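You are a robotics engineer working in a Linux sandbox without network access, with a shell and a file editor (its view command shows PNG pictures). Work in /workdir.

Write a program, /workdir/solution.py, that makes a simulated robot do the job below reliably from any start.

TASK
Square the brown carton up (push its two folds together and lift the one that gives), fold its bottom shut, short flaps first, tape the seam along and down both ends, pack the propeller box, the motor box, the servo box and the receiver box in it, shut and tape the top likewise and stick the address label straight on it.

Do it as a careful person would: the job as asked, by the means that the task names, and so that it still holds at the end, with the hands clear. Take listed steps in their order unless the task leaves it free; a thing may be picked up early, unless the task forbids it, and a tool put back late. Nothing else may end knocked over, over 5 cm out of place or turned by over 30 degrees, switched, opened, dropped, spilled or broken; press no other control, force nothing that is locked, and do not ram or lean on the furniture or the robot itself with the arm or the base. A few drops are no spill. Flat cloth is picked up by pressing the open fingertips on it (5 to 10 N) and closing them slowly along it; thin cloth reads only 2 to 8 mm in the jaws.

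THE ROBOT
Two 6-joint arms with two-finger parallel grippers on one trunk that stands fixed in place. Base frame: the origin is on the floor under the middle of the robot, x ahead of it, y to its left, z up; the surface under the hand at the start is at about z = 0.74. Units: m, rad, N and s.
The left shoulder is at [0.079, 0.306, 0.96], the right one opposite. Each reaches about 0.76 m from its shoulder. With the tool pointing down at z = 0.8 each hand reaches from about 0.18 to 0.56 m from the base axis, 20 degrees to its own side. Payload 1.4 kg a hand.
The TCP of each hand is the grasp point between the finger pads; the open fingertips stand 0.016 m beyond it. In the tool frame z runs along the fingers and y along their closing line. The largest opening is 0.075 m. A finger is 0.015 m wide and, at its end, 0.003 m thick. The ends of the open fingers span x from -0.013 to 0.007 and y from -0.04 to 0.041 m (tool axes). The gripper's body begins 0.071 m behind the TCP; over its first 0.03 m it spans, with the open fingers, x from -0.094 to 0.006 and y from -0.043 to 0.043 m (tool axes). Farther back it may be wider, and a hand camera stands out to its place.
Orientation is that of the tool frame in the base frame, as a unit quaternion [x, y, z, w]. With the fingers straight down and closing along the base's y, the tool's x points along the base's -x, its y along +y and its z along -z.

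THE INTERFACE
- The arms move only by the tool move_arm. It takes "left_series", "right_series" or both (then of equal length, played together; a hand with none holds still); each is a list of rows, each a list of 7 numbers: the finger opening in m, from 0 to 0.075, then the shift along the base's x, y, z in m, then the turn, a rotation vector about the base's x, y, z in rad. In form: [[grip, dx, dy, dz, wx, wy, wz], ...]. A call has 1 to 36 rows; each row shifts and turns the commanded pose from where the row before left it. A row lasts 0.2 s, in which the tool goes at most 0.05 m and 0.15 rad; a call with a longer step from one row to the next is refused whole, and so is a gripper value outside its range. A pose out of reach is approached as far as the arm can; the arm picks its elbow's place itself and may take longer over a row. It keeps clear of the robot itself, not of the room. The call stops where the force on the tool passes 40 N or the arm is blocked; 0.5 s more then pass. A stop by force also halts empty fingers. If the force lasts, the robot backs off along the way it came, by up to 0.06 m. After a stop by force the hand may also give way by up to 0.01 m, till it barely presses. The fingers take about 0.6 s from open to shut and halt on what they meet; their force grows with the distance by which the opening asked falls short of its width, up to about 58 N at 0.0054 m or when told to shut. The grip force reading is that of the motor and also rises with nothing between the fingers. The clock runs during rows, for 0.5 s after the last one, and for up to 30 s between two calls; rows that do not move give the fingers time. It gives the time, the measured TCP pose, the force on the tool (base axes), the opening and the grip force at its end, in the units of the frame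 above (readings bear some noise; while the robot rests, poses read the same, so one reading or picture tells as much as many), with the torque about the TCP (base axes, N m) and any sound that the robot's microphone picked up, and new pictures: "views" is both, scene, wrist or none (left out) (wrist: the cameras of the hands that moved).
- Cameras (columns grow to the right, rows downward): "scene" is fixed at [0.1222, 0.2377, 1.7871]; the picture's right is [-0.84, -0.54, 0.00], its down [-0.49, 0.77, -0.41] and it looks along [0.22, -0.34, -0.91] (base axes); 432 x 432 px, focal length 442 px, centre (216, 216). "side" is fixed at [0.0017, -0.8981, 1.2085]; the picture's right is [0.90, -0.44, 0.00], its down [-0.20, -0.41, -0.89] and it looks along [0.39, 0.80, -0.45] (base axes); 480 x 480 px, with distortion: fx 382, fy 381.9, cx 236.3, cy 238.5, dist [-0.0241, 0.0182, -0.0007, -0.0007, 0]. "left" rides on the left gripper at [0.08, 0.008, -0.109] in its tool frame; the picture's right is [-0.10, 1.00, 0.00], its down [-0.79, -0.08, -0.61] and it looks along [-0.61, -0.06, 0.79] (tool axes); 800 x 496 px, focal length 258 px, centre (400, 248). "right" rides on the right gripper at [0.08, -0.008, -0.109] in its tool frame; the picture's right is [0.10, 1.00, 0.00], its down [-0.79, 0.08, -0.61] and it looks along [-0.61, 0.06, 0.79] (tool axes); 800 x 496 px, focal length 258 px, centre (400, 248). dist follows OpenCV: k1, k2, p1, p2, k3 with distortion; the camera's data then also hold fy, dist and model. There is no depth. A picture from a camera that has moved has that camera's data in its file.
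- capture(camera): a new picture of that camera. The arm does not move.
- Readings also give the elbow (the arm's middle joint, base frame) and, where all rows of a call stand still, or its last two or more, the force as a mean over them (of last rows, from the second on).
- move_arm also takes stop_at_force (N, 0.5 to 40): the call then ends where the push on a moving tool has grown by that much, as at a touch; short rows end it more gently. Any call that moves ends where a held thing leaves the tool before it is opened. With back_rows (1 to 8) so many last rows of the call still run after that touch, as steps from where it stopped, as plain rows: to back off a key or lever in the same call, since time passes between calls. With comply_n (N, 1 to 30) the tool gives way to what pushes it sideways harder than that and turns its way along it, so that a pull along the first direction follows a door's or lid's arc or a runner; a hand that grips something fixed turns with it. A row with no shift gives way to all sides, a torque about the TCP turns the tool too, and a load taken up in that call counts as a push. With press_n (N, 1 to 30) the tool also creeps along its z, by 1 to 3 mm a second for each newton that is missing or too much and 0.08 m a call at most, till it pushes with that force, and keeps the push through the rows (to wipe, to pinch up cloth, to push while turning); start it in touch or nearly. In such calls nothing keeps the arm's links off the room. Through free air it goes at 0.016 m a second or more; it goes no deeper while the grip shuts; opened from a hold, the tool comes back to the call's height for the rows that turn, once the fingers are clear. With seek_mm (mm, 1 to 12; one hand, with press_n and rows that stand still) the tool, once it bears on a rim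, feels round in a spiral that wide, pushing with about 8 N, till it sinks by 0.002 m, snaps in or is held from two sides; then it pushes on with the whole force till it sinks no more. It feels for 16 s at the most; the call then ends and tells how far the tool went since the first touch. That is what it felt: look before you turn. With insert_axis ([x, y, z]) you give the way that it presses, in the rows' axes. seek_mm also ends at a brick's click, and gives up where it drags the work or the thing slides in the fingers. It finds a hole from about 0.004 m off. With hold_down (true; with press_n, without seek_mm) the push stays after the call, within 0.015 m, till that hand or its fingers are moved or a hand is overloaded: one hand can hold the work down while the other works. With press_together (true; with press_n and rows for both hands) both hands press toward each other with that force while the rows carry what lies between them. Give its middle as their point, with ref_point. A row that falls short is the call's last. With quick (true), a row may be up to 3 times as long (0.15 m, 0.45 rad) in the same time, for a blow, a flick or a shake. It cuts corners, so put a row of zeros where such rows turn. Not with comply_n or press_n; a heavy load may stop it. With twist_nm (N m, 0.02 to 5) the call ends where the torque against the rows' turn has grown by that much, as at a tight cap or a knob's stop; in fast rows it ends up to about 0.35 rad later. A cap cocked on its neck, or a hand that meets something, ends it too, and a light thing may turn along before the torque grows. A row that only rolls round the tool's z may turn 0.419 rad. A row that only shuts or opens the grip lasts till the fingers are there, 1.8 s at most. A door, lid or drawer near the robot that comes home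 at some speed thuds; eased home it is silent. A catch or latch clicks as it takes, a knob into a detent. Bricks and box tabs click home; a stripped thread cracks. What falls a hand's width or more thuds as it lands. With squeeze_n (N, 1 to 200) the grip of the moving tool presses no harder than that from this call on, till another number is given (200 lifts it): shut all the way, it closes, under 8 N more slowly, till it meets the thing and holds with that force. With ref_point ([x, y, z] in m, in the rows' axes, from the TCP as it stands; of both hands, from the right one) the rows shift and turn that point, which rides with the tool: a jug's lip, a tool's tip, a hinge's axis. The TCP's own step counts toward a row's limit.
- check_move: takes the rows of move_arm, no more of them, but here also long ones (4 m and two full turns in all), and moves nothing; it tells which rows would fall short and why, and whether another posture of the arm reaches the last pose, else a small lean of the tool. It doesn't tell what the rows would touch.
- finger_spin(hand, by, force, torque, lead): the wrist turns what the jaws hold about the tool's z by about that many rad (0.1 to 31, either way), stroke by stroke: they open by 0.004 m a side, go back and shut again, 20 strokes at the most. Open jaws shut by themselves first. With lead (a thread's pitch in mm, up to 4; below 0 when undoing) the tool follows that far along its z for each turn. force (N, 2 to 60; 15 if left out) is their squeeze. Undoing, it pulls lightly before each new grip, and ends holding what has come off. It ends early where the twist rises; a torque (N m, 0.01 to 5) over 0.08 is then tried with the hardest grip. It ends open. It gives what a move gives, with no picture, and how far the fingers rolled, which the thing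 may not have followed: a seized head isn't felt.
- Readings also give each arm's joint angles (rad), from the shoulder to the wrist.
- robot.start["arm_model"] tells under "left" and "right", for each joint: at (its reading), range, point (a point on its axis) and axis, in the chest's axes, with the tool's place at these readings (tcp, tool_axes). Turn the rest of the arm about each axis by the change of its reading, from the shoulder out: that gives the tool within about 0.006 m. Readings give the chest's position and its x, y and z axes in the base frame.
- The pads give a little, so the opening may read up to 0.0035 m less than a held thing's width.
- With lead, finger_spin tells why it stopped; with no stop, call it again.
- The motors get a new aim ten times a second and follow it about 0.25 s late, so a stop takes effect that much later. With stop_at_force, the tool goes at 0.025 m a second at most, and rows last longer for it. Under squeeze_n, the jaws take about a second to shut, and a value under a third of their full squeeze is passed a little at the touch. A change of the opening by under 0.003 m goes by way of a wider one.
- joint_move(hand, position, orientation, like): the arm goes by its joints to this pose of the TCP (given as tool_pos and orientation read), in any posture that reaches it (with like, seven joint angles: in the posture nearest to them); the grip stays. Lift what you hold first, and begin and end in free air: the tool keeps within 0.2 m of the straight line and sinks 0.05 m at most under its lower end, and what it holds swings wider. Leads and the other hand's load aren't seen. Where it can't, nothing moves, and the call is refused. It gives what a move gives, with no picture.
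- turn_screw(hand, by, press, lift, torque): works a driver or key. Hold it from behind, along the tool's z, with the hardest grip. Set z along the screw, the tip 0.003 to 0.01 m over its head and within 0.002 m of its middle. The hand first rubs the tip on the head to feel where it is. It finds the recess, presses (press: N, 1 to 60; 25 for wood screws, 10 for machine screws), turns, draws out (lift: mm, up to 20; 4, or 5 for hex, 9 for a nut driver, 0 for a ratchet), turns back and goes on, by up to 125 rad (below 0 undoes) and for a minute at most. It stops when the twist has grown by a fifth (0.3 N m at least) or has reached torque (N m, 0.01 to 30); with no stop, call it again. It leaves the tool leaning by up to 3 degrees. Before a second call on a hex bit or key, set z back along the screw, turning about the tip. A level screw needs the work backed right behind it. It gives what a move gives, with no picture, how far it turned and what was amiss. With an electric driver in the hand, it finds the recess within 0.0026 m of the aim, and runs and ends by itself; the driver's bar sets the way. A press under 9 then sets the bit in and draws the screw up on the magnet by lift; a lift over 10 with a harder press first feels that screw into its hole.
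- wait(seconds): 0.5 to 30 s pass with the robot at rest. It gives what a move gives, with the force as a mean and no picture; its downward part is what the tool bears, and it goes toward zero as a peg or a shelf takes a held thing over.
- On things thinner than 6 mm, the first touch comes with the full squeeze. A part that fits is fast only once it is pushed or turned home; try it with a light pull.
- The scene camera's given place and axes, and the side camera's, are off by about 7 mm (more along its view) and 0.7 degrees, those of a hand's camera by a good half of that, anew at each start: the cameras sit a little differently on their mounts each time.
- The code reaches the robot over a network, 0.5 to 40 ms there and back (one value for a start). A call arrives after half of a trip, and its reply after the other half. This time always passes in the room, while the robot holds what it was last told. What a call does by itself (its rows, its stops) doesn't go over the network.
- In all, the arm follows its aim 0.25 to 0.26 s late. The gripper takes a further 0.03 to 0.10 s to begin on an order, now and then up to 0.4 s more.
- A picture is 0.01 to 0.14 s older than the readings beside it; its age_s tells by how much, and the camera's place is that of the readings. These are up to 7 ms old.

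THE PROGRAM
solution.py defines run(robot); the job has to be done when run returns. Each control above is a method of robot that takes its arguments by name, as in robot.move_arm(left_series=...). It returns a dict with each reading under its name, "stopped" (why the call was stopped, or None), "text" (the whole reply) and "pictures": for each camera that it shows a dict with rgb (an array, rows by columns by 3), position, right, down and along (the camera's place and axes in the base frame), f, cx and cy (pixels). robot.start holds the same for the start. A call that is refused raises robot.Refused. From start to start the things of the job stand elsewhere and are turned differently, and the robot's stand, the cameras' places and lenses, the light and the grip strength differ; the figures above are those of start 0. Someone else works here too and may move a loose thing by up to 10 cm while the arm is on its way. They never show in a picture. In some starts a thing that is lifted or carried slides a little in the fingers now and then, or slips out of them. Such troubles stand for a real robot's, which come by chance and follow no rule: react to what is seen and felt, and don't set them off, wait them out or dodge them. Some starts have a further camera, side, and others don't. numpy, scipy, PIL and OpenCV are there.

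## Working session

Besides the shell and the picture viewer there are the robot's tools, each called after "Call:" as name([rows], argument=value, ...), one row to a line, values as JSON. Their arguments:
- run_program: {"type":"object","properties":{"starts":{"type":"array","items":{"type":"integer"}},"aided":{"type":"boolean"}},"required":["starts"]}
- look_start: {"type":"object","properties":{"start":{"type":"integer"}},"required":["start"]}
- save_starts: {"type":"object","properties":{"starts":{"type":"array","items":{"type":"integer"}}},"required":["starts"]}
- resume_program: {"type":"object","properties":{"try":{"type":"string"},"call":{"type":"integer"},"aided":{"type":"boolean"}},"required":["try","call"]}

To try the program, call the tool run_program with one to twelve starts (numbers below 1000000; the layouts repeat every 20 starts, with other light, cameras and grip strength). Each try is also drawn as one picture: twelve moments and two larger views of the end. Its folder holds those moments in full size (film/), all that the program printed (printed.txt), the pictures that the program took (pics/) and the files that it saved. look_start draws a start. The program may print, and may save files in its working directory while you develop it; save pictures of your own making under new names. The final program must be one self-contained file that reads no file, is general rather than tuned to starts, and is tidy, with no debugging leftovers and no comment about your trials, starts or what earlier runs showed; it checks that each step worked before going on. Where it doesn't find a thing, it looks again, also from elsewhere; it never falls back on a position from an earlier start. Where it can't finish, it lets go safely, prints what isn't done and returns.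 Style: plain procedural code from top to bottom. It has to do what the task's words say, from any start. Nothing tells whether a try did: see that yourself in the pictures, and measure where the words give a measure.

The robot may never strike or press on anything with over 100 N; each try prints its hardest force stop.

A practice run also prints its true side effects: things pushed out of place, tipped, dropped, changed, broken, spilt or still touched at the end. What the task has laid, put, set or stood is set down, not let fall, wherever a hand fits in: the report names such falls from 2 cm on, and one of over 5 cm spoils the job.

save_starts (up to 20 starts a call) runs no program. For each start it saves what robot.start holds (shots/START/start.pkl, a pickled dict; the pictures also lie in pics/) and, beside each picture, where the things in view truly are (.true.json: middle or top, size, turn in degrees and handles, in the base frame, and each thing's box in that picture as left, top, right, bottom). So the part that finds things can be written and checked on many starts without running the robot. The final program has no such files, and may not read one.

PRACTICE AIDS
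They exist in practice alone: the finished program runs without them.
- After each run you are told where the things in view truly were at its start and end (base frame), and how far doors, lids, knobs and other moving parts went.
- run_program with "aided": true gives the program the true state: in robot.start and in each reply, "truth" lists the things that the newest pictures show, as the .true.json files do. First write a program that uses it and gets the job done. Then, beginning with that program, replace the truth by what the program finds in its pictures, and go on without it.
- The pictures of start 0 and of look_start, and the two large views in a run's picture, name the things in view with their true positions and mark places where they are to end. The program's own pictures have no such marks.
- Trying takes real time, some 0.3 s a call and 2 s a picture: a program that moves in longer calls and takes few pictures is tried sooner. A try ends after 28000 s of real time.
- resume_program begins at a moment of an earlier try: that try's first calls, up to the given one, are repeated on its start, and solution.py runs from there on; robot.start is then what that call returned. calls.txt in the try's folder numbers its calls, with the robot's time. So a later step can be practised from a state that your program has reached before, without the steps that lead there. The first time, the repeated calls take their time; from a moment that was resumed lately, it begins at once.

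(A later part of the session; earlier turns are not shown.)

```bash
cd /workdir/dev; cat main.py handle.py carry.py
```

```text
from label import *


def patch(place, half_x, half_y):
    return block(frame(*place), (-half_x, -half_y, 0), (half_x, half_y, 0.1))


def along(place, y):
    return place_of(frame(*place) @ pose(y * Y))


def plan_work():
    """Choose where the flat carton is opened, where it then lies, where it is stood up and where it is worked on."""
    (x, y, yaw), first = S["carton"][:3], S["first"]
    opened = np.array([x, y, yaw])
    if carton_faces(S["carton"])[..., 0].min() < 0.175:
        opened[[0, 2]] = max(x, 0.355), np.clip(yaw, -8 * DEGREE, 3 * DEGREE)
    work = np.array([np.interp(first[0], [0.31, 0.33, 0.44, 0.54], [0.373, 0.39, 0.39, 0.49]), np.clip(first[1], -0.155, -0.125), 32 * DEGREE])
    S["places"] = dict(opened=opened, lying=along(opened, WIDE / 2 - np.clip(y + 0.22, 0.05, 0.17)), work=work,
                       stood=work + (0, 0, -29 * DEGREE), tipped=work + (0, -0.025, -24 * DEGREE))


def keep_free(opening):
    """Note the room that the carton and the hands need, with or without what opening it takes."""
    at = S["places"]
    S["zones"] = [patch(at["work"], 0.09, END + 0.01)]
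    if not upright():
        S["zones"] += [patch(at["tipped"], 0.136, END), patch((at["tipped"] + at["work"]) / 2, 0.11, END), patch(along(at["tipped"], 0.15), 0.06, 0.03)]
    if opening:
        S["zones"] += [patch(place, 0.136, END) for place in (at["lying"], (at["lying"] + at["stood"]) / 2)] + [patch(at["stood"], 0.1, END)]
        S["zones"] += [patch(at["opened"], 0.136, 0.195)] * int(needs_drag())
        for flat in (frame(*S["carton"][:3]), frame(*at["opened"])):
            S["zones"] += [block(flat, (-0.02, 0.2, 0), (0.04, 0.24, 0.1)), block(flat, (-0.01, -0.265, 0), (0.09, -0.2, 0.1))]


def needs_drag():
    return shear() > 80 and carton_faces(S["carton"])[..., 0].min() < 0.175


def upright():
    return not lying() and S["carton"][8] > 0.8


def make_room(opening):
    """Move the loose things out of the room kept for the carton, and from where the carton would shut the right hand out."""
    keep_free(opening)
    for name in ("gun", *BOXES):
        if name not in S["packed"]:
            T, size = where(name)
            clear = clearance(zones_for(name))(apply(T, footprint(name, size))).min()
            DBG[0]("room", name, clear)
            if clear < 0.006 or (opening and name in BOXES and T[1, 3] < -0.08 and not ready_holds(name, T, size, True)):
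                move(name, False)


def look_round():
    place, views = survey()
    S["first"] = place
    K = frame(*place)
    S["carton"] = np.r_[place, 88 * DEGREE, np.zeros(8), 1]
    expect()
    for names, near in ((["gun"], (0.05, -0.32, 0)), (["propeller box"], (0.19, 0, 0)), (["motor box", "servo box", "receiver box", "label"], (0.02, 0.34, 0))):
        views += find(names, apply(K, near))
    del S["world"]["unseen"]
    S["edges"] = table_edges(views)
    plan_work()


def square_up():
    if shear() > 80:
        plan_work()
    if needs_drag():
        make_room(True)
        drag(S["places"]["opened"])
    if shear() > 30:
        make_room(True)
        S["tries"] += 1
        open_up(np.clip(-apply(inv(bed()), frame(*S["places"]["lying"])[:3, 3])[1], 0, 0.17), (0.0045, 0.006, 0.008)[S["tries"] % 3])
    if 6 < shear() <= 30:
        bend_again()
    require(abs(shear()) < 9, "the carton does not stay square")


def off_spot():
    off = S["carton"][:3] - S["places"]["work"]
    return np.hypot(*off[:2]) > 0.035 or abs(off[2]) > 9 * DEGREE


def to_work_spot():
    """Bring the standing carton to where both hands get at it."""
    if off_spot():
        make_room(False)
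        if np.abs(flaps()[2:]).max() < 25:
            set_square(S["places"]["work"])
        else:
            clamp_and_carry(S["places"]["work"], False)
        require(not off_spot(), "the carton is not where it is worked on")


def stand_up():
    if lying():
        clamp_and_carry(S["places"]["stood"], True)
    require(not lying(), "the carton does not stand")
    to_work_spot()


def short_flaps():
    if flaps()[2:].min() < 35:
        to_work_spot()
        fold_short(*(((100, 135), (60, 80)) if upright() else ((150, 150), (88, 88))))
    require(flaps()[2:].min() > 35, "a short flap still stands up")


def long_flaps():
    if flaps()[:2].min() < 35:
        to_work_spot()
        fold_long(upright())
    require(flaps()[:2].min() > 35 and flaps()[2:].min() > 60, "the long flaps do not lie over the short ones")


def tape():
    side = "top" if upright() else "bottom"
    if flaps().min() < 85 or not taped():
        to_work_spot()
        make_room(False)
        tape_seam()
    S["taped"].append(side)


def turn_over():
    make_room(False)
    if not lying() and not upright():
        clamp_and_carry(S["places"]["tipped"], True)
    if lying():
        clamp_and_carry(S["places"]["work"] + (0.012, 0, 0), True)
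    require(upright(), "the carton does not stand on its bottom")


def pack_boxes():
    for name in BOXES:
        if name not in S["packed"]:
            to_work_spot()
            keep_free(False)
            pack(name)


def withdraw(hand):
    """Let go of what is only pinched, and draw the hand back and up from whatever it touches."""
    T = measured(hand)
    go(hand, T, speed=0.08)
    if not holding(hand):
        go(hand, T, T, T, grip=min(OPEN, gap(hand) + 0.015))
    for away in (unit(1.5 * Z - T[:3, 2]), Z, unit(Z + X), X):
        if joints(hand, shifted(T, 0.06 * away))[1] > -0.02:
            go(hand, shifted(T, 0.06 * away), speed=0.06)
            break
    if np.any(np.greater(apart(as_read(hand), S["sent"][hand]), (0.012, 0.08))):
        S["sent"][hand] = as_read(hand)


def rest(hand):
    """Park the hand and give it that pose outright, since a stop leaves its aim in doubt."""
    park(hand)
    T = to_read(hand, parking(hand))
    S["reading"] = S["robot"].joint_move(hand=hand, position=T[:3, 3].tolist(), orientation=Rotation.from_matrix(T[:3, :3]).as_quat().tolist(),
                                         like=list(S["reading"][hand + "_joint angles"]))
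    S["sent"][hand] = T


def back_off():
    """Get both hands clear of whatever they touch."""
    for action in (withdraw, park, rest):
        for hand in HANDS:
            try:
                action(hand)
            except (Trouble, S["robot"].Refused) as trouble:
                print(f"While backing off: {trouble}")


def attempt(step, tries):
    """Try a step till it has worked, looking at the carton anew after each failure."""
    for k in range(tries):
        try:
            if k and "places" in S:
                see_carton()
                let_go()
            step()
            return True
        except (Trouble, S["robot"].Refused) as trouble:
            print(f"Trouble: {trouble}")
            DBG[0]("trouble")
            back_off()
    return False


def let_go():
    for hand in HANDS:
        if holding(hand):
            put_away(hand)
    park(*HANDS)


STEPS = (("find the things", look_round, 3), ("square the carton up", square_up, 5), ("stand it up", stand_up, 3),
         ("fold the bottom's short flaps", short_flaps, 3), ("fold the bottom's long flaps", long_flaps, 3), ("tape the bottom", tape, 3),
         ("turn the carton over", turn_over, 3), ("pack the boxes", pack_boxes, 8), ("fold the top's short flaps", short_flaps, 3),
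         ("fold the top's long flaps", long_flaps, 3), ("tape the top", tape, 3), ("stick the label on", stick_label, 3))


def run(robot):
    begin(robot)
    furnish()
    S.update(packed=[], taped=[], tries=0)
    for k, (_, step, tries) in enumerate(STEPS):
        if not attempt(step, tries):
            print("Not done:", ", ".join(what for what, _, _ in STEPS[k:]))
            break
    attempt(let_go, 2)
from carry import *

FINGERS = 0.045
OUTER, INNER = TIP - FINGERS / 2 * Y, TIP + FINGERS / 2 * Y
FOLD = LONG / 2 + 0.002


def bed():
    """The frame of the wall on which the lying carton rests."""
    return carton_frame()[0] @ pose(WIDE / 2 * np.sin(S["carton"][3]) * Y)


def expect_opened(B, angle):
    """Believe that the carton lies on the wall at B with its side walls raised to this angle."""
    expect(place_of(B @ pose(-WIDE / 2 * np.cos(angle * DEGREE) * Y)), 90 - angle)


def leaning(B, y, z, lean, part=TIP, pitch=0):
    """The tool's pose with this part at y and z over the bed, its fingers leaning to the left and pitched ahead."""
    R = rot(X, lean) @ rot(Y, -pitch) @ aim(-Z, -X)
    return B @ pose([0, y, z] - R @ part, R)


def at_folds(B, angle, off=0, heights=(0, 0)):
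    """The left fingertips at the fold on the table and the right ones at the fold that gives, raised to this angle."""
    at = lambda *values: np.interp(angle, [35, 60, 80, 90], values)
    _, y, z = rot(X, -angle) @ ((at(0, 0.002, 0.007, 0.011) - WIDE) * Y) - (FOLD + off) * Y
    return [leaning(B, FOLD + off, heights[0], at(-16, -24, -32, -32), TIP, S["pitch"][0]),
            leaning(B, y, z + heights[1], at(30, 26, 16, 12), OUTER, S["pitch"][1] * at(1, 0.5, 0, 0))]


def choose_pitches(places):
    """Pitch each hand as little as keeps it clear of things and in reach at these beds and angles."""
    def merit(k, pitch):
        S["pitch"] = pitch, pitch
        hand, poses = HANDS[k], [at_folds(B, angle, 0.012)[k] for B, angle in places]
        clear = min(gauge(hand, ("table", "carton", *HANDS))(*balls(hand, joints(hand, T)[0], k * FINGERS)).min() for T in poses)
        over_table = apply(poses[0], hand_body(hand, k * FINGERS))[:, 2].min() - TABLE
        DBG[0]("merit", k, pitch, clear, over_table)
        return min(clear, 0.015) + 3 * min(over_table, 0.008) + 0.1 * min(0.12, *[joints(hand, T)[1] for T in poses]) - 0.0001 * abs(pitch)

    S["pitch"] = [max(range(-24, 31, 6), key=lambda pitch: merit(k, pitch)) for k in (0, 1)]
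    DBG[0]("pitch", S["pitch"])


def push_folds(steps, heights, lead, speed):
    """Push the folds together through these steps of bed, angle, force and the two hands' lifts."""
    poses = []
    for B, angle, push, lifts in steps:
        left, right = (shifted(T, lead[h]) for h, T in zip(HANDS, at_folds(B, angle, 0, np.add(heights, lifts))))
        poses.append((bearing("left", left, -push * B[:3, 1] - 2 * Z * (not np.ravel(lifts)[0])), bearing("right", right, push * B[:3, 1] + Z * (angle > 5), OUTER)))
    go_both(*zip(*poses), speed=speed, spin=0.2)


def meet_folds(B, angle, height):
    """Feel for the table beside the folds and bring the fingertips to them. Gives the fingertips' heights and the hands' leads."""
    def lower(off, heights, speed):
        goals = dict(zip(HANDS, at_folds(B, angle, off, heights)))
        go_both(*[[shifted(goals[h], lead[h])] for h in HANDS], speed=speed)
        return goals

    lead = {h: hover(h, T, grip) for h, T, grip in zip(HANDS, at_folds(B, angle, 0.012, (0.05, 0.05)), (0, FINGERS))}
    check_unmoved()
    lead = settle(lower(0.012, (0.014, 0.014), 0.06))
    lower(0.012, (-0.007, 0 if angle else -0.007), 0.03)
    heights = np.array([fingertip(measured("left"))[2] - TABLE + 0.0035, 0 if angle else apply(measured("right"), OUTER)[2] - TABLE + height])
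    DBG[0]("table", heights - (0.0035, height))
    lower(0.012, heights + 0.003, 0.04)
    lead = settle(lower(0.004, heights, 0.04), 0.0008)
    return heights, {h: lead[h] + side * 0.002 * B[:3, 1] for h, side in zip(HANDS, (-1, 1))}


def drag(goal):
    """Slide the flat carton to this place."""
    start, end = bed(), frame(*goal) @ pose(WIDE / 2 * Y)
    choose_pitches([(start, 0), (end, 0)])
    heights, lead = meet_folds(start, 0, 0.003)
    push_folds([(start, 0, 4, 0), (start, 0, 10, 0)], heights, lead, 0.04)
    expect(goal)
    push_folds([(end, 0, 10, 0), (end, 0, 0, 0)], heights, lead, 0.04)
    go_both(*zip(at_folds(end, 0, 0.012, heights + 0.004), at_folds(end, 0, 0.012, (0.05, 0.05))), speed=0.06)
    see_carton()


def on_top(B, angle, height, push=0):
    """The right fingertip on the upper wall, near its right end."""
    _, y, z = rot(X, -angle) @ (-WIDE * Y) + [0, 0.04 - LONG / 2, 0.007 + height]
    return bearing("right", leaning(B, y, z, 4, INNER), -push * Z, INNER)


def bend_over(B, angle):
    """Press on the upper wall, take it along far past square and hold it there, so that the creases come to rest square."""
    go("right", on_top(B, angle, 0, 12), speed=0.04)
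    height = (apply(measured("right"), INNER) - apply(on_top(B, angle, 0), INNER))[2]
    DBG[0]("height", height)
    expect_opened(B, 90)
    if max(apart(aimed("left"), parking("left"))) > 0.03:
        go("left", *[leaning(B, FOLD + y, z, -32, TIP, S["pitch"][0]) for y, z in ((0.02, 0.02), (0.035, 0.1))], speed=0.1)
        park("left")
    for angles, seconds in ((np.linspace(angle, 135, 8), 10), (np.linspace(135, 91, 7), 2)):
        go("right", *[on_top(B, a, height, np.interp(a, [105, 130], [11, 5])) for a in angles], speed=0.08)
        DBG[0]("show", "bent")
        pause(seconds)
    go("right", on_top(B, 91, height), on_top(B, 91, 0.05), speed=0.05)
    see_carton()


def bend_again():
    """Set the creases of a carton that stands open but not square."""
    B, angle = bed(), 90 - shear()
    hover("right", on_top(B, angle, 0.03), FINGERS)
    check_unmoved()
    bend_over(B, angle)


def open_up(shift, height):
    """Push the folds together and lift the one that gives, shift the carton to the right as it stands open, and set its creases."""
    B, angle = bed(), 0 if shear() > 80 else 90 - shear()
    moved, reached = lambda part: B @ pose(-part * shift * Y), max(30, angle + 5)
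    choose_pitches([(B, angle), (B, 60), (moved(1), 90)])
    heights, lead = meet_folds(B, angle, height)
    push_folds([(B, angle, 4, 0)], heights, lead, 0.05)
    if angle < 20:
        push_folds([(B, angle, 24, 0)], heights, lead, 0.05)
        push_folds([(B, angle, 24, (0, 0.012))], heights, lead, 0.03)
    heights[1], lead = 0.003, {h: np.zeros(3) for h in HANDS}
    push_folds([(B, a, push, 0) for a, push in ((8, 20), (12, 16), (20, 12)) if a > angle] + [(B, reached, 11 - reached / 15, 0)], heights, lead, 0.06)
    sunk = (apply(measured("right"), OUTER) - apply(at_folds(B, reached)[1], OUTER)) @ B[:3, 1]
    DBG[0]("sunk", sunk)
    require(sunk < 0.012, "the fold does not give")
    expect_opened(B, 30)
    push_folds([(B, max(a, reached), push, 0) for a, push in ((45, 6), (60, 4))], heights, lead, 0.06)
    push_folds([(moved(part), max(a, reached), push, 0.012) for part, a, push in ((0, 62, 4), (0.5, 70, 3), (1, 80, 2))], heights, lead, 0.06)
    expect_opened(moved(1), 55)
    push_folds([(moved(1), 90, 2, 0.004)], heights, lead, 0.06)
    bend_over(moved(1), 90)


def clamp_axes(lean, pitch):
    n = rot(Y, pitch) @ Z
    b = np.radians(lean)
    return aim(n * np.sin(b) - Y * np.cos(b), n * np.cos(b) + Y * np.sin(b))


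def clamp_and_carry(goal, tumble):
    """Take the carton by its ends and set it down at goal; with tumble, a quarter turn over, away from the robot."""
    start, before, shut = S["carton"][:3], 90 * lying(), flaps()[0] > 80
    corners = cuboid((-0.0885, -END, -0.0545 if S["carton"][8] > 0.8 else -0.136), (0.0885, END, 0.0545 if shut else 0.136))
    grasp, push = (-0.022 * Z, 14) if shut else (0 * Z, 12)
    lead, twist = np.zeros((2, 3)), np.zeros(3)

    def hands(t, lift, off=0):
        """From t = -1 to 0 the carton swings toward its new yaw, from 0 to 1 it goes to the goal."""
        F = frame(*(start + max(t, 0) * (goal - start))[:2], np.interp(t, [-1, 0, 1], [start[2], min(start[2], goal[2]), goal[2]]))
        yaw, tipped = np.degrees(place_of(F)[2]), 90 * max(t, 0) * tumble
        turned = rot(Y, before + tipped)
        middle = (lift - (corners @ turned[2]).min()) * Z + turned @ grasp
        return (F @ tip(middle + (END + 0.0045 + off) * Y, clamp_axes(33, pitch + tipped)),
                tip(apply(F, middle - (END + 0.003 + off) * Y), axes(max(76, yaw + 55 - skew), min(58, 66 - yaw / 2), 80)), F[:3, 1])

    def carry(steps, force, speed):
        poses = [(bearing("left", pose(L[:3, 3] + lead[0], turn(twist) @ L[:3, :3]), -force * a), bearing("right", shifted(R, lead[1]), force * a))
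                 for L, R, a in (hands(*step) for step in steps)]
        go_both(*zip(*poses), speed=speed, spin=5 * speed)
        L, R, a = hands(*steps[-1])
        miss = np.array([fingertip(T) - fingertip(measured(h)) for h, T in zip(HANDS, (L, R))])
        lead[:] += 0.6 * (miss - np.outer(miss @ a, a))
        twist[:] += 0.6 * rotvec(L[:3, :3] @ measured("left")[:3, :3].T)
        DBG[0]("carry", steps[-1], miss, (miss[0] - miss[1]) @ a)

    skew = 0
    for pitch in range(122, 155, 4) if tumble else (180,):
        if min(joints("left", hands(t, 0, off)[0])[1] for t, off in ((-1, 0.025), (0, 0))) > 0.1:
            break
    while skew < 20 and min(joints("right", bearing("right", R, push * a))[1] for _, R, a in (hands(t, 0.02) for t in (-1, 1))) < 0.06:
        skew += 4
    ahead = {h: hover(h, T, OPEN * (h == "left")) for h, T in zip(HANDS, hands(-1, 0, 0.025))}
    check_unmoved()
    go_both(*[[shifted(T, ahead[h])] for h, T in zip(HANDS, hands(-1, 0, -0.003))], speed=0.04)
    carry([(-1, 0)], push, 0.04)
    if tumble and lying():
        expect(goal, -shear(), *np.degrees(S["carton"][[[9, 8, 10, 11], [5, 4, 6, 7]]]), False)
    else:
        expect(goal, lying=tumble or lying())
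    carry([(-1, 0.02), (-0.5, 0.02), (0, 0.02)], push, 0.06)
    for part in np.linspace(0, 1, 10)[1:].reshape(3, 3):
        carry([(t, 0.025) for t in part], push, 0.08)
    carry([(1, 0.016)], push, 0.04)
    carry([(1, 0.007)], push, 0.04)
    carry([(1, 0.005)], 0, 0.04)
    go_both(*zip(hands(1, 0.005, 0.03)[:2]), speed=0.06)
    see_carton()


def pinch_pose(hand, F, top, off=0, bent=1):
    """The jaws round the upright short flap on this hand's side."""
    side, lean, slant = (1, 22, 18) if hand == "left" else (-1, 0, 38)
    return F @ pose([0, side * (LONG + BOARD) / 2, top + off] + rot(X, -lean * bent) @ (0.066 * Z), rot(X, -lean) @ axes(0, slant))


def set_square(goal):
    """Take the standing carton by its short flaps and set it down square at goal."""
    start, (F, top) = S["carton"][:3], carton_frame()
    lead = {h: hover(h, pinch_pose(h, F, top, 0.06, 0.3), OPEN) for h in HANDS}
    check_unmoved()

    def hands(*steps, **options):
        go_both(*[[shifted(pinch_pose(h, frame(*(start + t * (goal - start))), top, off, bent), lead[h]) for t, off, bent in steps] for h in HANDS], **options)

    hands((0, 0, 0.3), speed=0.1)
    go("right", aimed("right"), grip=0, squeeze_n=200)
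    hands((0, 0, 1), grips={"left": 0.02}, speed=0.04)
    go("left", aimed("left"), grip=0, squeeze_n=200)
    DBG[0]("pinched", np.array([gap(h) for h in HANDS]))
    require(min(gap(h) for h in HANDS) > 0.0008, "the jaws have missed a short flap")
    expect(goal, 0)
    hands(*[(t, 0.012, 1) for t in np.linspace(0, 1, 5)], speed=0.06, spin=0.3)
    lead = settle({h: pinch_pose(h, frame(*goal), top, 0.012) for h in HANDS})
    hands((1, -0.001, 1), speed=0.04)
    go("left", aimed("left"), grip=0.02)
    hands((1, -0.001, 0), speed=0.04)
    hands((1, -0.001, 0), grips={h: 0.06 for h in HANDS})
    hands((1, 0.06, 0), speed=0.1)
    see_carton()
from see import *

WORK_GRIP = (0, -10, 0)
GUN_BALLS = np.array([*[[*(ROLL + rot(Z, a) @ (0.028 * X)), 0.031] for a in range(0, 360, 60)], [*ROLLER, 0.029], [0.1, -0.03, 0, 0.029],
                      [0.07, -0.03, 0, 0.029], [-0.005, -0.025, -0.015, 0.022], [-0.005, 0.003, -0.015, 0.022],
                      *[[h, HANDLE, 0, 0.018] for h in (-0.138, -0.105, -0.072, -0.04)]])


def hold_pose(name, size, flip, lean, tilt):
    """The tool's pose on a box or the gun that lies at the origin."""
    if name == "gun":
        point = [-0.075 if flip else -0.052, HANDLE, GUN_HEIGHT - 0.003 - 0.0012 * min(0, lean + 10) * bool(flip)]
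    else:
        point = [0, 0, max(size[2] - 0.008, 0.024 + 0.0004 * abs(tilt))]
    return pose(point, rot(Z, flip) @ rot(X, tilt) @ rot(Y, lean) @ aim(-Z, X))


def opening_for(name, size):
    return OPEN if name == "gun" else min(OPEN, size[1] + 0.026)


def holds(hand, name, T, size, flips=None, leans=(0, 8, -8), tilts=(0, 6, -6), room=0.06, also=()):
    """The holds (flip, lean, tilt) by which the hand gets at the thing at T, the best first."""
    distance, found = gauge(hand, ("table", name, *HANDS), also), []
    beneath = clearance(S["world"]["table"] + thing_blocks(name, T, size))
    for flip in flips or range(0, 360, 90 if size and size[0] == size[1] else 180):
        for lean in leans:
            for tilt in tilts:
                low = T @ hold_pose(name, size, flip, lean, tilt)
                (q, below), (_, above) = joints(hand, low), joints(hand, shifted(low, 0.05 * Z))
                clear = distance(*balls(hand, q, opening_for(name, size))).min() if min(below, above) > room else -1
                if clear > -0.001 and beneath(apply(low, hand_body(hand, opening_for(name, size)))).min() > 0.002:
                    found.append((abs(lean) / 2 + abs(tilt) - 500 * min(clear, 0.025) - 20 * min(below, 0.3), flip, lean, tilt))
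                    break
    return [hold[1:] for hold in sorted(found)]


def ready_holds(name, T, size, later=False):
    """The holds by which the right hand can take a thing to work with it: now, or later, with the carton open on its work spot."""
    carton = block(frame(*S["places"]["work"]), (-0.095, -0.13, 0), (0.095, 0.13, 0.19))
    return holds("right", name, T, size, *[[v] for v in WORK_GRIP] * (name == "gun"), room=0.14 if later else 0.06, also=[carton] * later)


def footprint(name, size):
    """Points on the outline of a thing that lies at the origin."""
    rims = [c[[0, 2, 6, 4]] for c in corners_of(thing_blocks(name, np.eye(4), size))]
    return np.vstack([np.linspace(rim, np.roll(rim, 1, 0), 4)[1:].reshape(-1, 3) for rim in rims]) + 0.02 * Z


def clear_of_stand(points):
    """How far a thing with these points lies in front of the robot's stand, whose beam hangs low over the table."""
    return np.where(np.abs(points[..., 1]) < BEAM[-1, 1] + 0.02, points[..., 0] - BEAM[-1, 0], 1).min(-1)


def zones_for(name):
    """The room that a thing has to leave free: that kept for the carton and the hands and, unless it is the gun, for the gun at work."""
    return S["zones"] + [block(frame(*S["places"]["work"]), (-0.04, -0.2, 0), (0.04, 0.17, 0.1))] * (name != "gun")


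def free_spots(name, size):
    """Poses on the table where a thing is clear of everything and of the room kept for the carton, the handiest first."""
    distance, rim, found = clearance(world_without("table", name) + zones_for(name)), footprint(name, size), []
    spots = np.array([[x, y, TABLE] for x in np.arange(0.2, 0.62, 0.02) for y in np.arange(-0.7, -0.25 if name == "gun" else 0.45, 0.02)])
    spots = spots[np.linalg.norm(spots[:, :2] - BASE["right"][:2], axis=1) < 0.62]
    for yaw in np.radians(range(-20, 91, 10) if name == "gun" else range(0, 180, 30)):
        points = spots[:, None] + rim @ turn(yaw * Z).T
        inside = -(points[..., :2] @ S["edges"][:, :2].T + S["edges"][:, 2]).max((1, 2))
        keep = (inside > (-0.02 if name == "gun" else 0.01)) & (clear_of_stand(points) > 0.02)
        clear = distance(points[keep].reshape(-1, 3)).reshape(-1, len(rim)).min(1)
        far = np.maximum(np.linalg.norm(spots[keep, :2] - BASE["right"][:2], axis=1), 0.44)
        cost = far / 3 - np.minimum(clear, 0.05) - np.minimum(inside[keep], 0.03) + 0.02 * np.linalg.norm(spots[keep] - S["things"][name][0][:3, 3], axis=1)
        found += [(c, x, y, yaw) for c, (x, y, _), room in zip(cost, spots[keep], clear) if room > 0.015]
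    return [frame(*spot[1:]) for spot in sorted(found)]


def holding(hand):
    """The name of what the hand holds. Notes it as lost if the jaws have shut on nothing."""
    if hand in S["held"] and gap(hand) < 0.012:
        name = S["held"].pop(hand)[0]
        S["things"][name] = frame(*measured(hand)[:2, 3], 0), S["things"][name][1]
        S["load"][hand] = NO_LOAD
    return S["held"].get(hand, [None])[0]


def where(name):
    """A thing's pose on the table and its size; it is looked for first if it was lost."""
    if name not in S["world"]:
        find([name], S["things"][name][0][:2, 3])
    return S["things"][name]


def take(hand, name, hold):
    """Pick a thing up by this hold. Tells whether it still lay there when the hand came."""
    T, size = S["things"][name]
    grip = hold_pose(name, size, *hold)
    above = shifted(T @ grip, 0.05 * Z)
    lead = hover(hand, above, opening_for(name, size))
    if not spot(name, [look(hand)], place_of(T), 0.04):
        del S["world"][name]
        return False
    off, turned = apart(T, S["things"][name][0])
    if off > 0.015 or turned > 0.2 or S["things"][name][1] != size:
        return False
    low = S["things"][name][0] @ grip
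    go(hand, shifted(low, lead + 0.035 * Z), speed=0.08)
    lead = settle({hand: shifted(low, 0.035 * Z)})[hand]
    go(hand, shifted(low, lead), speed=0.08)
    lead = settle({hand: low})[hand]
    go(hand, aimed(hand), grip=0, squeeze_n=200 if name == "gun" else 20)
    DBG[0]("shut", name, gap(hand))
    if abs(gap(hand) - (size[1] if size else 0.023)) > 0.007:
        go(hand, aimed(hand), aimed(hand), aimed(hand), grip=opening_for(name, size))
        raise Trouble(f"the jaws have missed the {name}")
    del S["world"][name]
    if name == "gun":
        load = GUN_BALLS + (0, 0, GUN_HEIGHT, 0)
    else:
        load = np.array([[x * (size[0] - size[1]), 0, size[2] / 2, 0.6 * size[1]] for x in np.linspace(-0.5, 0.5, 4)])
    grip = hold_pose(name, size, *hold[:2], 0)
    S["held"][hand], S["load"][hand] = (name, hold, grip), np.c_[apply(inv(grip), load[:, :3]), load[:, 3]]
    out = (0.02 - clear_of_stand(apply(S["things"][name][0], footprint(name, size))).clip(max=0.02)) * X
    go(hand, *[shifted(low, lead + d) for d in (0.005 * Z, out + 0.005 * Z, out + 0.05 * Z)], speed=0.08)
    require(holding(hand), f"the {name} has slipped out")
    return True


def release(hand, low, lead):
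    """Lower what the hand holds till the tool is at low or it rests, and open the jaws. Gives the hand's lead."""
    name = holding(hand)
    require(name, f"the {hand} hand has lost its load")
    for height in (0.026, 0.017, 0.008, -0.003 * (name == "gun")):
        go(hand, shifted(low, lead + height * Z), speed=0.06)
        if force(hand)[2] > 10:
            break
        if height == 0.008:
            lead = settle({hand: shifted(low, height * Z)})[hand]
    go(hand, aimed(hand), aimed(hand), aimed(hand), grip=min(OPEN, gap(hand) + (0.03 if name == "gun" else 0.013)))
    del S["held"][hand]
    S["load"][hand] = NO_LOAD
    return lead


def put(hand, T, hold=None):
    """Set what the hand holds down on the table at T."""
    name, taken, grip = S["held"][hand]
    size = S["things"][name][1]
    low = T @ (grip if name == "gun" and not hold else hold_pose(name, size, *(hold or taken)))
    above = shifted(low, 0.05 * Z)
    release(hand, low, hover(hand, above))
    note(name, T, size)
    go(hand, shifted(above, 0.02 * Z), speed=0.1)


def put_away(hand):
    """Set what the hand holds down where it lay, or on a free spot if it cannot go there."""
    name, hold, grip = S["held"][hand]
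    (T, size), distance = S["things"][name], clearance(world_without("table"))
    rim = apply(T, footprint(name, size))
    for goal in [T] * bool(min(distance(rim).min(), clear_of_stand(rim)) > 0.015) + free_spots(name, size):
        if holds(hand, name, goal, size, *[[v] for v in hold], room=0.03):
            return put(hand, goal)
    raise Trouble(f"there is no place to put the {name}")


def plan_move(name, for_work):
    """A hand, its hold on a thing, a free spot and the hold there. The right hand can take it up there for work, if may or must be."""
    T, size = where(name)
    tilts = (0, 6, -6) if name == "gun" else (0, 8, -8, 16, -16, 24, -24)
    takes = [(hand, hold) for hand in HANDS for hold in holds(hand, name, T, size, None, (0, 10, -10, 15, -15, 20, -20), tilts)[:4]]
    spots = free_spots(name, size)
    for handy, most in ((True, 8), (True, 24), (for_work, 24)):
        for goal in spots:
            if not handy or ready_holds(name, goal, size, True):
                for hand, hold in takes:
                    puts = abs(hold[2]) <= most and holds(hand, name, goal, size, hold[:1] * (name == "gun"), hold[1:2], tilts[:1 + 2 * (name != "gun")])
                    if puts:
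                        return hand, hold, goal, puts[0]
    raise Trouble(f"there is no place to put the {name}")


def move(name, for_work):
    """Take a thing to a free spot."""
    for _ in range(4):
        hand, hold, goal, there = plan_move(name, for_work)
        DBG[0]("move", name, hand, hold, place_of(goal), there)
        if take(hand, name, hold):
            put(hand, goal, there)
            if not spot(name, [look(hand)], place_of(goal), 0.06):
                del S["world"][name]
            return park(hand)
    raise Trouble(f"the {name} is never where it was")


def fetch(name):
    """Get a thing into the right hand, ready for work, by way of a handier spot if need be."""
    for _ in range(6):
        if holding("right") == name:
            return
        options = ready_holds(name, *where(name))
        if options:
            take("right", name, options[0])
        else:
            move(name, True)
    raise Trouble(f"the {name} cannot be picked up")
```

```bash
cd /workdir/dev; cat motion.py body.py plan.py wrap.py t_y.py
```

```text
from cam import *

NO_LOAD = np.zeros((0, 4))
TIP = np.array([-0.0025, 0, 0.016])


class Trouble(Exception):
    """A step did not work."""


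def require(condition, complaint):
    if not condition:
        raise Trouble(complaint)


def as_read(hand, reading=None):
    r = reading or S["reading"]
    return pose(r[hand + "_tool_pos"], Rotation.from_quat(r[hand + "_orientation"]).as_matrix())


def truly(hand, T, error):
    """Where the tool is when it reads T. error holds six joint offsets and a shift."""
    return shifted(links(hand, joints(hand, T)[0] + error[:6])[-1], error[6:])


def to_read(hand, T):
    error = S["error"][hand]
    return links(hand, joints(hand, shifted(T, -error[6:]))[0] - error[:6])[-1]


def measured(hand):
    return truly(hand, as_read(hand), S["error"][hand])


def force(hand):
    return np.array(S["reading"][hand + "_force"])


def gap(hand):
    return S["reading"][hand + "_finger_gap"]


def aimed(hand):
    return truly(hand, S["sent"][hand], S["error"][hand])


def begin(robot):
    S.update(robot=robot, reading=robot.start, error={h: np.zeros(9) for h in HANDS}, grey={}, world={}, things={}, held={}, guesses=[], heard="")
    S["load"] = {h: NO_LOAD for h in HANDS}
    S["sent"] = {h: as_read(h) for h in HANDS}
    S["grip"] = {h: min(OPEN, gap(h)) for h in HANDS}
    S["mount"] = {h: inv(as_read(h)) @ view_of(robot.start["pictures"][h])["T"] for h in HANDS}
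    S["mount"].update({c: view_of(p)["T"] for c, p in robot.start["pictures"].items() if c not in HANDS})


def line(A, B, speed=0.2, spin=0.62):
    """The poses, one a row, that lead from A to B."""
    d, a = apart(A, B)
    n = max(1, int(np.ceil(max(d / (0.2 * speed), a / (0.2 * spin)) - 1e-6)))
    return [blend(A, B, (i + 1) / n) for i in range(n)]


def route(hand, stops, speed=0.2, spin=0.62):
    rows, last = [], aimed(hand)
    for T in stops:
        rows += line(last, T, speed, spin)
        last = T
    return rows


def play(paths, grips=None, **options):
    """Play one pose a row for each hand in paths."""
    n = max(len(p) for p in paths.values())
    paths = {h: list(p) + [p[-1]] * (n - len(p)) for h, p in paths.items()}
    grips = {h: np.broadcast_to((grips or {}).get(h, S["grip"][h]), n) for h in paths}
    for h, path in paths.items():
        require(min(joints(h, T)[1] for T in path) > -0.08, f"the {h} hand cannot reach that far")
    for i in range(0, n, 36):
        series = {}
        for h, path in paths.items():
            rows, last = [], S["sent"][h]
            for T, g in zip(path[i:i + 36], grips[h][i:]):
                T = to_read(h, T)
                d, a = apart(last, T)
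                T = blend(last, T, min(1, 0.0499 / (d + 1e-9), 0.1499 / (a + 1e-9)))
                rows.append([float(v) for v in (g, *(T[:3, 3] - last[:3, 3]), *rotvec(T[:3, :3] @ last[:3, :3].T))])
                last = T
            series[h + "_series"] = rows
            S["sent"][h], S["grip"][h] = last, rows[-1][0]
        S["reading"] = r = S["robot"].move_arm(**series, **options)
        S["heard"] += str(r.get("heard"))
        if r["stopped"] or "short by" in r["text"]:
            for h in paths:
                S["sent"][h] = as_read(h)
            raise Trouble(r["stopped"] or "an arm fell short")


def go(hand, *stops, grip=None, speed=0.2, spin=0.62, **options):
    play({hand: route(hand, stops, speed, spin)}, None if grip is None else {hand: grip}, **options)


def go_both(left, right, grips=None, speed=0.2, spin=0.62, **options):
    """Take both hands through their lists of poses, in step."""
    paths, last = {h: [] for h in HANDS}, {h: aimed(h) for h in HANDS}
    for pair in zip(left, right):
        n = max(len(line(last[h], T, speed, spin)) for h, T in zip(HANDS, pair))
        for h, T in zip(HANDS, pair):
            paths[h] += [blend(last[h], T, (i + 1) / n) for i in range(n)]
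            last[h] = T
    play(paths, grips, **options)


def pause(seconds):
    S["reading"] = S["robot"].wait(seconds=seconds)


def settle(goals, within=0.002, tries=3):
    """Correct what the soft joints leave short of these poses. Gives each hand's lead, the shift that its aim needs."""
    for k in range(tries):
        paths = {}
        for h, T in goals.items():
            now, A = measured(h), aimed(h)
            d, a = apart(now, T)
            if np.linalg.norm(force(h)) > 15:
                continue
            if a > 0.035 and k == 0:
                paths[h] = line(A, pose(A[:3, 3] + T[:3, 3] - now[:3, 3], T[:3, :3] @ now[:3, :3].T @ A[:3, :3]))
            elif d > within:
                paths[h] = line(A, shifted(A, 0.85 * (T[:3, 3] - now[:3, 3])))
        if paths:
            play(paths)
    return {h: aimed(h)[:3, 3] - T[:3, 3] for h, T in goals.items()}


def tip(point, R):
    """The tool pose that has the fingertips' middle at this point."""
    return pose(point - R @ TIP, R)


def fingertip(T):
    return apply(T, TIP)


STIFF = np.array([250, 250, 200, 12, 14, 9])


def bearing(hand, T, push, point=TIP):
    """The aim that makes the soft arm stand at T while that point of the tool pushes with this force."""
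    q = joints(hand, T)[0]
    return links(hand, q + jacobian(hand, q).T @ np.r_[push, np.cross(T[:3, :3] @ point, push)] / STIFF)[-1]
from cam import *


def cuboid(lo, hi):
    return np.array([[x, y, z] for x in (lo[0], hi[0]) for y in (lo[1], hi[1]) for z in (lo[2], hi[2])], float)


def barrel(a, b, radius, n=8):
    R = aim(np.subtract(b, a), [0.31, 0.52, 0.79])
    ring = radius * np.array([np.cos(t) * R[:, 0] + np.sin(t) * R[:, 1] for t in np.arange(n) * 2 * np.pi / n])
    return np.vstack([ring + a, ring + b])


def hand_parts(hand, opening):
    """Convex pieces of a hand, as corner points in the tool frame."""
    parts = []
    for s in (-1, 1):
        g = opening / 2
        parts.append(np.array([[x, s * (g + y), z] for x, y, z in (
            (0.006, 0, 0.016), (-0.011, 0, 0.016), (0.006, 0.003, 0.016), (-0.011, 0.003, 0.016), (0.006, 0.008, -0.008),
            (0.006, 0, -0.06), (0.006, 0.022, -0.06), (-0.05, 0, -0.045), (-0.05, 0.022, -0.06), (-0.05, 0, -0.06))]))
        parts.append(cuboid((-0.094, s * (g - 0.015), -0.067), (0.006, s * (g + 0.022), -0.056)))
    parts.append(cuboid((-0.078, -0.043, -0.093), (-0.011, 0.043, -0.064)))
    parts.append(barrel((-0.0445, 0, -0.09), (-0.0445, 0, -0.2), 0.031))
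    y = 0.008 if hand == "left" else -0.008
    parts.append(barrel((0.083, y, -0.112), (0.1, y, -0.134), 0.018))
    parts.append(barrel((0.09, y, -0.125), (-0.02, 0, -0.14), 0.006, 4))
    return parts


def hand_body(hand, opening):
    """Corner points of the hand behind its fingers, in the tool frame."""
    points = np.vstack(hand_parts(hand, opening))
    return points[points[:, 2] < -0.04]


def arm_parts(hand, T, opening):
    """Convex pieces of a whole arm in the base frame, for this tool pose."""
    q = joints(hand, T)[0]
    shoulder, elbow, first, second, _ = links(hand, q)
    across = turn(q[0] * Z) @ Y
    out = -np.cross(across, unit(second - first))
    bent = elbow + 0.06 * np.cross(unit(first - elbow), across)
    return [apply(T, p) for p in hand_parts(hand, opening)] + [
        barrel(second + 0.03 * out, second + 0.078 * out, 0.033), barrel(first, second + 0.04 * out - 0.03 * unit(second - first), 0.03),
        barrel(first - 0.035 * across, first + 0.035 * across, 0.035), barrel(first, bent, 0.038),
        barrel(elbow, bent, 0.05), barrel(shoulder, elbow, 0.042)]


def paint(view, parts, grow=0, T=None):
    """The picture's mask of these convex pieces."""
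    T = view["T"] if T is None else T
    mask = np.zeros(view["rgb"].shape[:2], np.uint8)
    for part in parts:
        part = part[(part - T[:3, 3]) @ T[:3, 2] > 0.015]
        if len(part) > 2:
            cv2.fillConvexPoly(mask, cv2.convexHull(np.clip(project(view, part, T), -4000, 4000).round().astype(np.int32)), 1)
    return cv2.dilate(mask, cv2.getStructuringElement(cv2.MORPH_ELLIPSE, (2 * grow + 1,) * 2)) if grow else mask
from body import *
from motion import *

BEAM = cuboid((-0.07, -0.44, 0.79), (0.158, 0.44, 0.862))
POST = cuboid((-0.08, -0.03, 0.86), (-0.015, 0.03, 1.7))
MARGIN = 0.025
FINGER = np.array([[-0.0025, 0.002, 0.009, 0.008], [-0.005, 0.004, -0.005, 0.011], [-0.003, 0.006, -0.022, 0.011], [-0.022, 0.006, -0.024, 0.012],
                   *[[x, 0.01, -0.043, 0.012] for x in (-0.004, -0.022, -0.04)], *[[x, 0.008, -0.062, 0.014] for x in np.linspace(-0.085, -0.004, 5)]])
PALM = np.array([*[[x, y, -0.08, 0.021] for x in (-0.06, -0.03) for y in (-0.025, 0, 0.025)], *[[-0.0445, 0, z, 0.033] for z in (-0.11, -0.14, -0.17)],
                 [0.092, 0, -0.123, 0.027], *[[x, 0, -0.13, 0.012] for x in (0.005, 0.03, 0.055)]])
GIRTH = np.r_[0.033, 0.035, 0.035, [0.042] * 8]


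def block(T, lo, hi):
    """A box to keep clear of, given by two corners in the frame T."""
    return inv(T @ pose(np.add(lo, hi) / 2)), np.abs(np.subtract(hi, lo)) / 2


def balls(hand, q, opening):
    """Middles and radii of spheres that cover the arm, the hand and what it holds."""
    shoulder, elbow, first, second, T = links(hand, q)
    finger = FINGER + [0, opening / 2, 0, 0]
    own = np.vstack([finger, finger * [1, -1, 1, 1], PALM, S["load"][hand]])
    out = np.cross(unit(second - first), [-np.sin(q[0]), np.cos(q[0]), 0])
    arm = [second, second + 0.06 * out, (first + second) / 2, *np.linspace(first, elbow, 6), *np.linspace(elbow, shoulder, 4)[1:3]]
    return np.vstack([apply(T, own[:, :3]), arm]), np.r_[own[:, 3], GIRTH]


def corners_of(blocks):
    return [apply(inv(T), cuboid(-half, half)) for T, half in blocks]


def clearance(blocks):
    """A function that tells how far points stay from these blocks."""
    frames, halves = np.array([b[0][:3] for b in blocks]), np.array([b[1] for b in blocks])

    def distance(points):
        d = np.abs((points @ frames[:, :, :3].reshape(-1, 3).T).reshape(len(points), -1, 3) + frames[:, :, 3]) - halves
        return (np.linalg.norm(np.maximum(d, 0), axis=2) + np.minimum(d.max(2), 0)).min(1)

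    return distance


def world_without(*names):
    return [b for name, blocks in S["world"].items() if name not in names for b in blocks]


def gauge(hand, ignore=(), also=()):
    """A function that tells how far the arm's spheres stay from the things known, the other arm and its own upper arm."""
    other, from_things = HANDS[hand == "left"], clearance([*world_without(*ignore), *also])
    centres, sizes = balls(other, joints(other, aimed(other))[0], gap(other))

    def distance(points, radii):
        d = from_things(points)
        if other not in ignore:
            d = np.minimum(d, (np.linalg.norm(points[:, None] - centres, axis=2) - sizes).min(1))
        upper = np.vstack([points[-3:], BASE[hand], BASE[hand] - 0.06 * Z])
        d[:-10] = np.minimum(d[:-10], np.linalg.norm(points[:-10, None] - upper, axis=2).min(1) - 0.072)
        return d - radii

    return distance


def way(hand, q0, q1, opening):
    """Joint angles that lead from q0 to q1 clear of everything, or None."""
    distance = gauge(hand)
    ends = [(p, distance(p, r)) for p, r in (balls(hand, q, opening) for q in (q0, q1))]
    lever = np.array([0.5, 0.5, 0.45, 0.25, 0.2, 0.12]) + 0.2 * bool(len(S["load"][hand]))

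    def free(a, b):
        s, length = 0, np.linalg.norm((b - a) * lever) + 1e-9
        while True:
            p, r = balls(hand, a + s * (b - a), opening)
            need = np.min([d - 0.002 + 0.15 * np.linalg.norm(p - at, axis=1) for at, d in ends], 0)
            spare = (distance(p, r) - np.minimum(need, MARGIN)).min()
            if spare < 0 or s == 1:
                return spare >= 0
            s = min(1, s + (0.01 + spare) / length)

    if ends[1][1].min() < -0.03:
        return None
    if free(q0, q1):
        return [q0, q1]
    chance, trees, found = np.random.default_rng(0), [[[q0]], [[q1]]], []
    for i in range(1500):
        mine, others = trees[i % 2], trees[1 - i % 2]
        q = mine[chance.integers(len(mine))][-1] + chance.normal(0, chance.uniform(0.01, 0.1), 6) / lever
        q = np.clip(q, LIMITS[:, 0] + [0, 0, 0.5, 0, 0, 0] + 0.13, LIMITS[:, 1] - 0.13)
        a, b = (min(tree, key=lambda path: np.linalg.norm((path[-1] - q) * lever)) for tree in (mine, others))
        if free(a[-1], q):
            mine.append(a + [q])
            if free(q, b[-1]):
                found.append((a + [q] + b[::-1])[::1 - 2 * (i % 2)])
        if len(found) > 3 or (found and i > 400):
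            break
    if not found:
        return None
    path = min(found, key=lambda p: np.linalg.norm(np.diff(p, axis=0) * lever, axis=1).sum())
    for _ in range(2):
        path, short = [a + s * (b - a) for a, b in zip(path, path[1:]) for s in (0, 0.5)] + path[-1:], []
        while len(path) > 1:
            short.append(path[0])
            path = path[next((k for k in range(len(path) - 1, 1, -1) if free(path[0], path[k])), 1):]
        path = (short + path)[::-1]
    return path


def sweep(hand, q0, q1, pace=1):
    """The rows that take the arm from one set of joint angles to another."""
    fine = [links(hand, q0 + s * (q1 - q0))[-1] for s in np.linspace(0, 1, 13)]
    n = int(np.ceil(12 * max(max(d / 0.046, a / 0.14) for d, a in map(apart, fine, fine[1:])) / pace)) or 1
    return [links(hand, q0 + s * (q1 - q0))[-1] for s in np.arange(1, n + 1) / n]


def travel(hand, T, grip=None):
    """Take the hand through free air to this pose."""
    q, room = joints(hand, T)
    path = way(hand, joints(hand, aimed(hand))[0], q, max(gap(hand), grip or 0)) if room > -0.05 else None
    require(path, f"the {hand} hand finds no free way")
    rows = [row for a, b in zip(path, path[1:]) for row in sweep(hand, a, b, 0.7 if len(S["load"][hand]) else 1)]
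    play({hand: rows}, None if grip is None else {hand: grip})


def hover(hand, T, grip=None):
    """Travel to this pose and settle there. Gives the hand's lead."""
    travel(hand, T, grip)
    return settle({hand: T})[hand]


def parking(hand):
    return pose([0.27, 0.42 if hand == "left" else -0.5, 0.98], aim([0.15, 0, -1], -X))


def park(*hands):
    for hand in hands:
        if max(apart(aimed(hand), parking(hand))) > 0.03:
            travel(hand, parking(hand))


def furnish():
    """Note the table and the robot's stand."""
    S["world"] = {"table": [block(np.eye(4), (-1, -2, 0.5), (2, 2, TABLE))],
                  "stand": [block(np.eye(4), BEAM[0], BEAM[-1]), block(np.eye(4), POST[0] - 0.02, POST[-1] + 0.02)]}


def axes(azimuth, lean, roll=0):
    """Tool axes with the fingers leaning from straight down toward this azimuth. With no roll the camera is behind them."""
    return rot(Z, azimuth) @ rot(Y, -lean) @ aim(-Z, -X) @ rot(Z, roll)
# ---- development wrapper ----
import pickle, time, sys, glob, traceback
np.set_printoptions(precision=3, suppress=True, linewidth=220)
RESUME=None; LAST=99; EXTRA=None
KNOWN=('stops so far','left_','right_','chest','truth','pictures','text','stopped','taken','left joints allow','right joints allow')
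SKIP=('run','attempt','play','go','go_both','<lambda>','<genexpr>','<dictcomp>','<listcomp>','g','caller','dbg','look','pause')
TRUE={}
def caller(n=2): return '<'.join([f.name for f in traceback.extract_stack() if f.name not in SKIP][::-1][:n])
class Logged:
    def __init__(s, robot):
        s.r=robot; s.out=open('log.txt','w',buffering=1); s.std=sys.stdout; sys.stdout=s.out; s.start=robot.start; s.Refused=robot.Refused; s.n=0; s.t0=time.time()
    def keep(s,name,kw,r):
        e={k:v for k,v in r.items() if k!='pictures'}
        e['pictures']={c:{k:v for k,v in p.items() if k!='rgb'} for c,p in r.get('pictures',{}).items()}
        if 'truth' in r: TRUE.update({t['name']:dict(t,call=s.n) for t in r['truth']})
        with open('log.pkl','ab') as f: pickle.dump((s.n,name,kw,e,{k:v for k,v in S.items() if k not in('robot','reading')}),f)
        for c,p in r.get('pictures',{}).items(): cv2.imwrite(f'p{s.n:03d}_{c}.png',p['rgb'][...,::-1],[cv2.IMWRITE_PNG_COMPRESSION,1])
    def __getattr__(s,name):
        f=getattr(s.r,name)
        def g(**kw):
            r=f(**kw); s.n+=1; s.keep(name,kw,r)
            if name=='capture': print(f'#{s.n} pic {kw["camera"]} {caller(1)}'); return r
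            extra={k:v for k,v in r.items() if not (k=='t' or k.startswith(KNOWN))}
            out=f"#{s.n} t={r.get('t'):.0f} {caller()} "
            for h in HANDS:
                if h+'_series' in kw or kw.get('hand')==h:
                    T=truly(h,as_read(h,r),S['error'][h]); A=aimed(h)
                    out+=f"{h[0].upper()} e={','.join('%.0f'%v for v in (T[:3,3]-A[:3,3])*1000)} a={np.degrees(apart(A,T)[1]):.0f} F={','.join('%.0f'%v for v in r[h+'_force'])} g={r[h+'_finger_gap']*1e3:.1f} "
            if r.get('stopped'): out+=' STOP '+str(r['stopped']).replace('the force on the tool ','').replace('stopped in ','').split(';')[0][:90]
            if extra: out+=' !'+str(list(extra.values()))[:200]
            print(out)
            return r
        return g
def true_carton(recent=4):
    T={k[13:]:t for k,t in TRUE.items() if k.startswith('brown carton') and t['call']>=S['robot'].n-recent}
    if not T: return ''
    out=''
    if '' in T and 'back wall' in T:
        f,b=np.array(T['']['centre']),np.array(T['back wall']['centre']); m=(f+b)/2; out+=f"mid {m[0]:.3f} {m[1]:.3f} {m[2]-TABLE:.3f} "
    if '' in T: out+=f"yaw {T['']['yaw']:.0f} tilt {T[''].get('tilt',0):.0f} "
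    return out+' '.join(sorted(''.join(w[0] for w in k.split()[:2]).upper()+'=%.0f'%t['now'] for k,t in T.items() if 'now' in t and (abs(t['now'])>=1.5 if 'flap' in k else k=='left wall')))
def state(x): return f"{x[0]:.3f} {x[1]:.3f} yaw {np.degrees(x[2]):.1f} sh {np.degrees(x[3]):.0f} up {np.degrees(x[4:8]).round().astype(int)} lo {np.degrees(x[8:12]).round().astype(int)} {'L' if x[12]>.5 else ''}"
def dbg(tag,*a):
    if tag=='carton': print('  > carton',state(a[0]) if a[0] is not None else None,'share %.2f'%a[1],'| TRUE',true_carton())
    elif tag=='guess': print('    guess',state(a[0]),'->',state(a[1]),'%.2f'%a[2])
    elif tag=='spot':
        t=TRUE.get({'label':'address label','gun':'red tape gun'}.get(a[0],a[0])); e=''
        if t:
            per={'label':180,'gun':360,'motor box':90}.get(a[0],180)
            e=f"| err {np.round((a[1][:2]-t['centre'][:2])*1e3)} {(np.degrees(a[1][2])-t['yaw']-90*(a[0]=='label')+per/2)%per-per/2:.0f} z {t['centre'][2]-TABLE:.3f} age {S['robot'].n-t['call']}"
        print('  > spot',a[0],a[1],'%.2f %.2f'%a[2:4],a[4],e)
    elif tag=='merit': pass
    elif tag=='show':
        for c in ('scene','side'):
            if c in S['mount']: S['robot'].capture(camera=c)
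        print('  > show',a[0],true_carton(2))
    elif tag=='trouble':
        print('  > TROUBLE',sys.exc_info()[1],'@','<'.join([f.name for f in traceback.extract_tb(sys.exc_info()[2])][::-1][:6])); dbg('show','trouble')
        print(f'call {S["robot"].n} trouble:',str(sys.exc_info()[1])[:90],'@','<'.join([f.name for f in traceback.extract_tb(sys.exc_info()[2]) if f.name not in SKIP+('require',)][::-1][:3]),file=S['robot'].std)
    else: print('  >',tag,*[np.round(v,4) if isinstance(v,(float,np.floating)) else str(v).replace('\n','') for v in a])
def run(robot):
    L=Logged(robot); DBG[0]=dbg; first=0
    try:
        if RESUME:
            with open(glob.glob(f'/workdir/runs/{RESUME[0]}*')[0]+'/log.pkl','rb') as f:
                while True:
                    e=pickle.load(f)
                    if e[0]==RESUME[1]: break
            S.update(e[4]); S.update(robot=L,reading=robot.start); L.n=RESUME[1]; first=S['step']
        else:
            begin(L); furnish(); S.update(packed=[], taped=[], tries=0, step=0)
        L.keep('start',{},robot.start)
        if EXTRA: return EXTRA()
        for k,(what,step,tries) in enumerate(STEPS):
            if first<=k<=LAST:
                S['step']=k; pause(0.5); print(f'== MARK {k} {what}: call {L.n} t={S["reading"]["t"]:.0f} wall {time.time()-L.t0:.0f} cpu {time.process_time():.0f}')
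                if not attempt(step,tries):
                    print('NOT DONE',k,what,file=L.std); break
        attempt(let_go,2); dbg('show','end')
        print('end: call',L.n,'t',S['reading']['t'],'wall %.0f'%(time.time()-L.t0),true_carton(),file=L.std)
    except Exception:
        print(traceback.format_exc()); print(traceback.format_exc()[-900:],file=L.std)
from data2 import *
from main import *
import time
ims=[]
for run in ['069_start11','069_start9','069_start1','069_start3','069_start12','069_start14','069_start16','069_start26']:
    d,L=loadlog(run); hi,st=[(k,st) for k,n,kw,e,st in L if 'places' in st][0]
    vs=[v for v in replay(run,None,1,hi,True) if v['camera']!='side']
    if run=='069_start16': vs=[v for v in vs if v['k']>45]
    S.update(st)
    place=S['first']; cells=level_grid(np.array([0.4,-0.15]),0.7,TABLE)
    vote=sum(table_map(v,'table',cells) for v in vs); n=sum(np.abs(table_map(v,'table',cells))>0 for v in vs)
    im=np.zeros(vote.shape+(3,),np.uint8); im[vote>0.3]=(200,200,200); im[vote<-0.3]=(120,60,30); im[n==0]=(0,0,120)
    t0=time.time(); E=table_edges(vs); print(run,E.round(3).tolist(),round(time.time()-t0,1),'width',-E[1,2]-E[2,2]); new=(cells[...,:2]@E[:,:2].T+E[:,2]).max(-1); im[np.abs(new)<0.003]=(0,255,0)
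    ims.append(im[::-1,::-1][30:210])
cv2.imwrite('../tmp/m.png',np.vstack([np.hstack(ims[:4]),np.hstack(ims[4:])])[...,::-1])
for v in replay('069_start16',['right'],389,389):
    S['load']['right']=NO_LOAD; import tape; tape.look=lambda *a: dict(v,hidden=seen('right',dict(v,position=[0,0,0],right=X,down=Y,along=Z,cx=400,cy=248),False)['hidden']); DBG[0]=print; check_grip()
```

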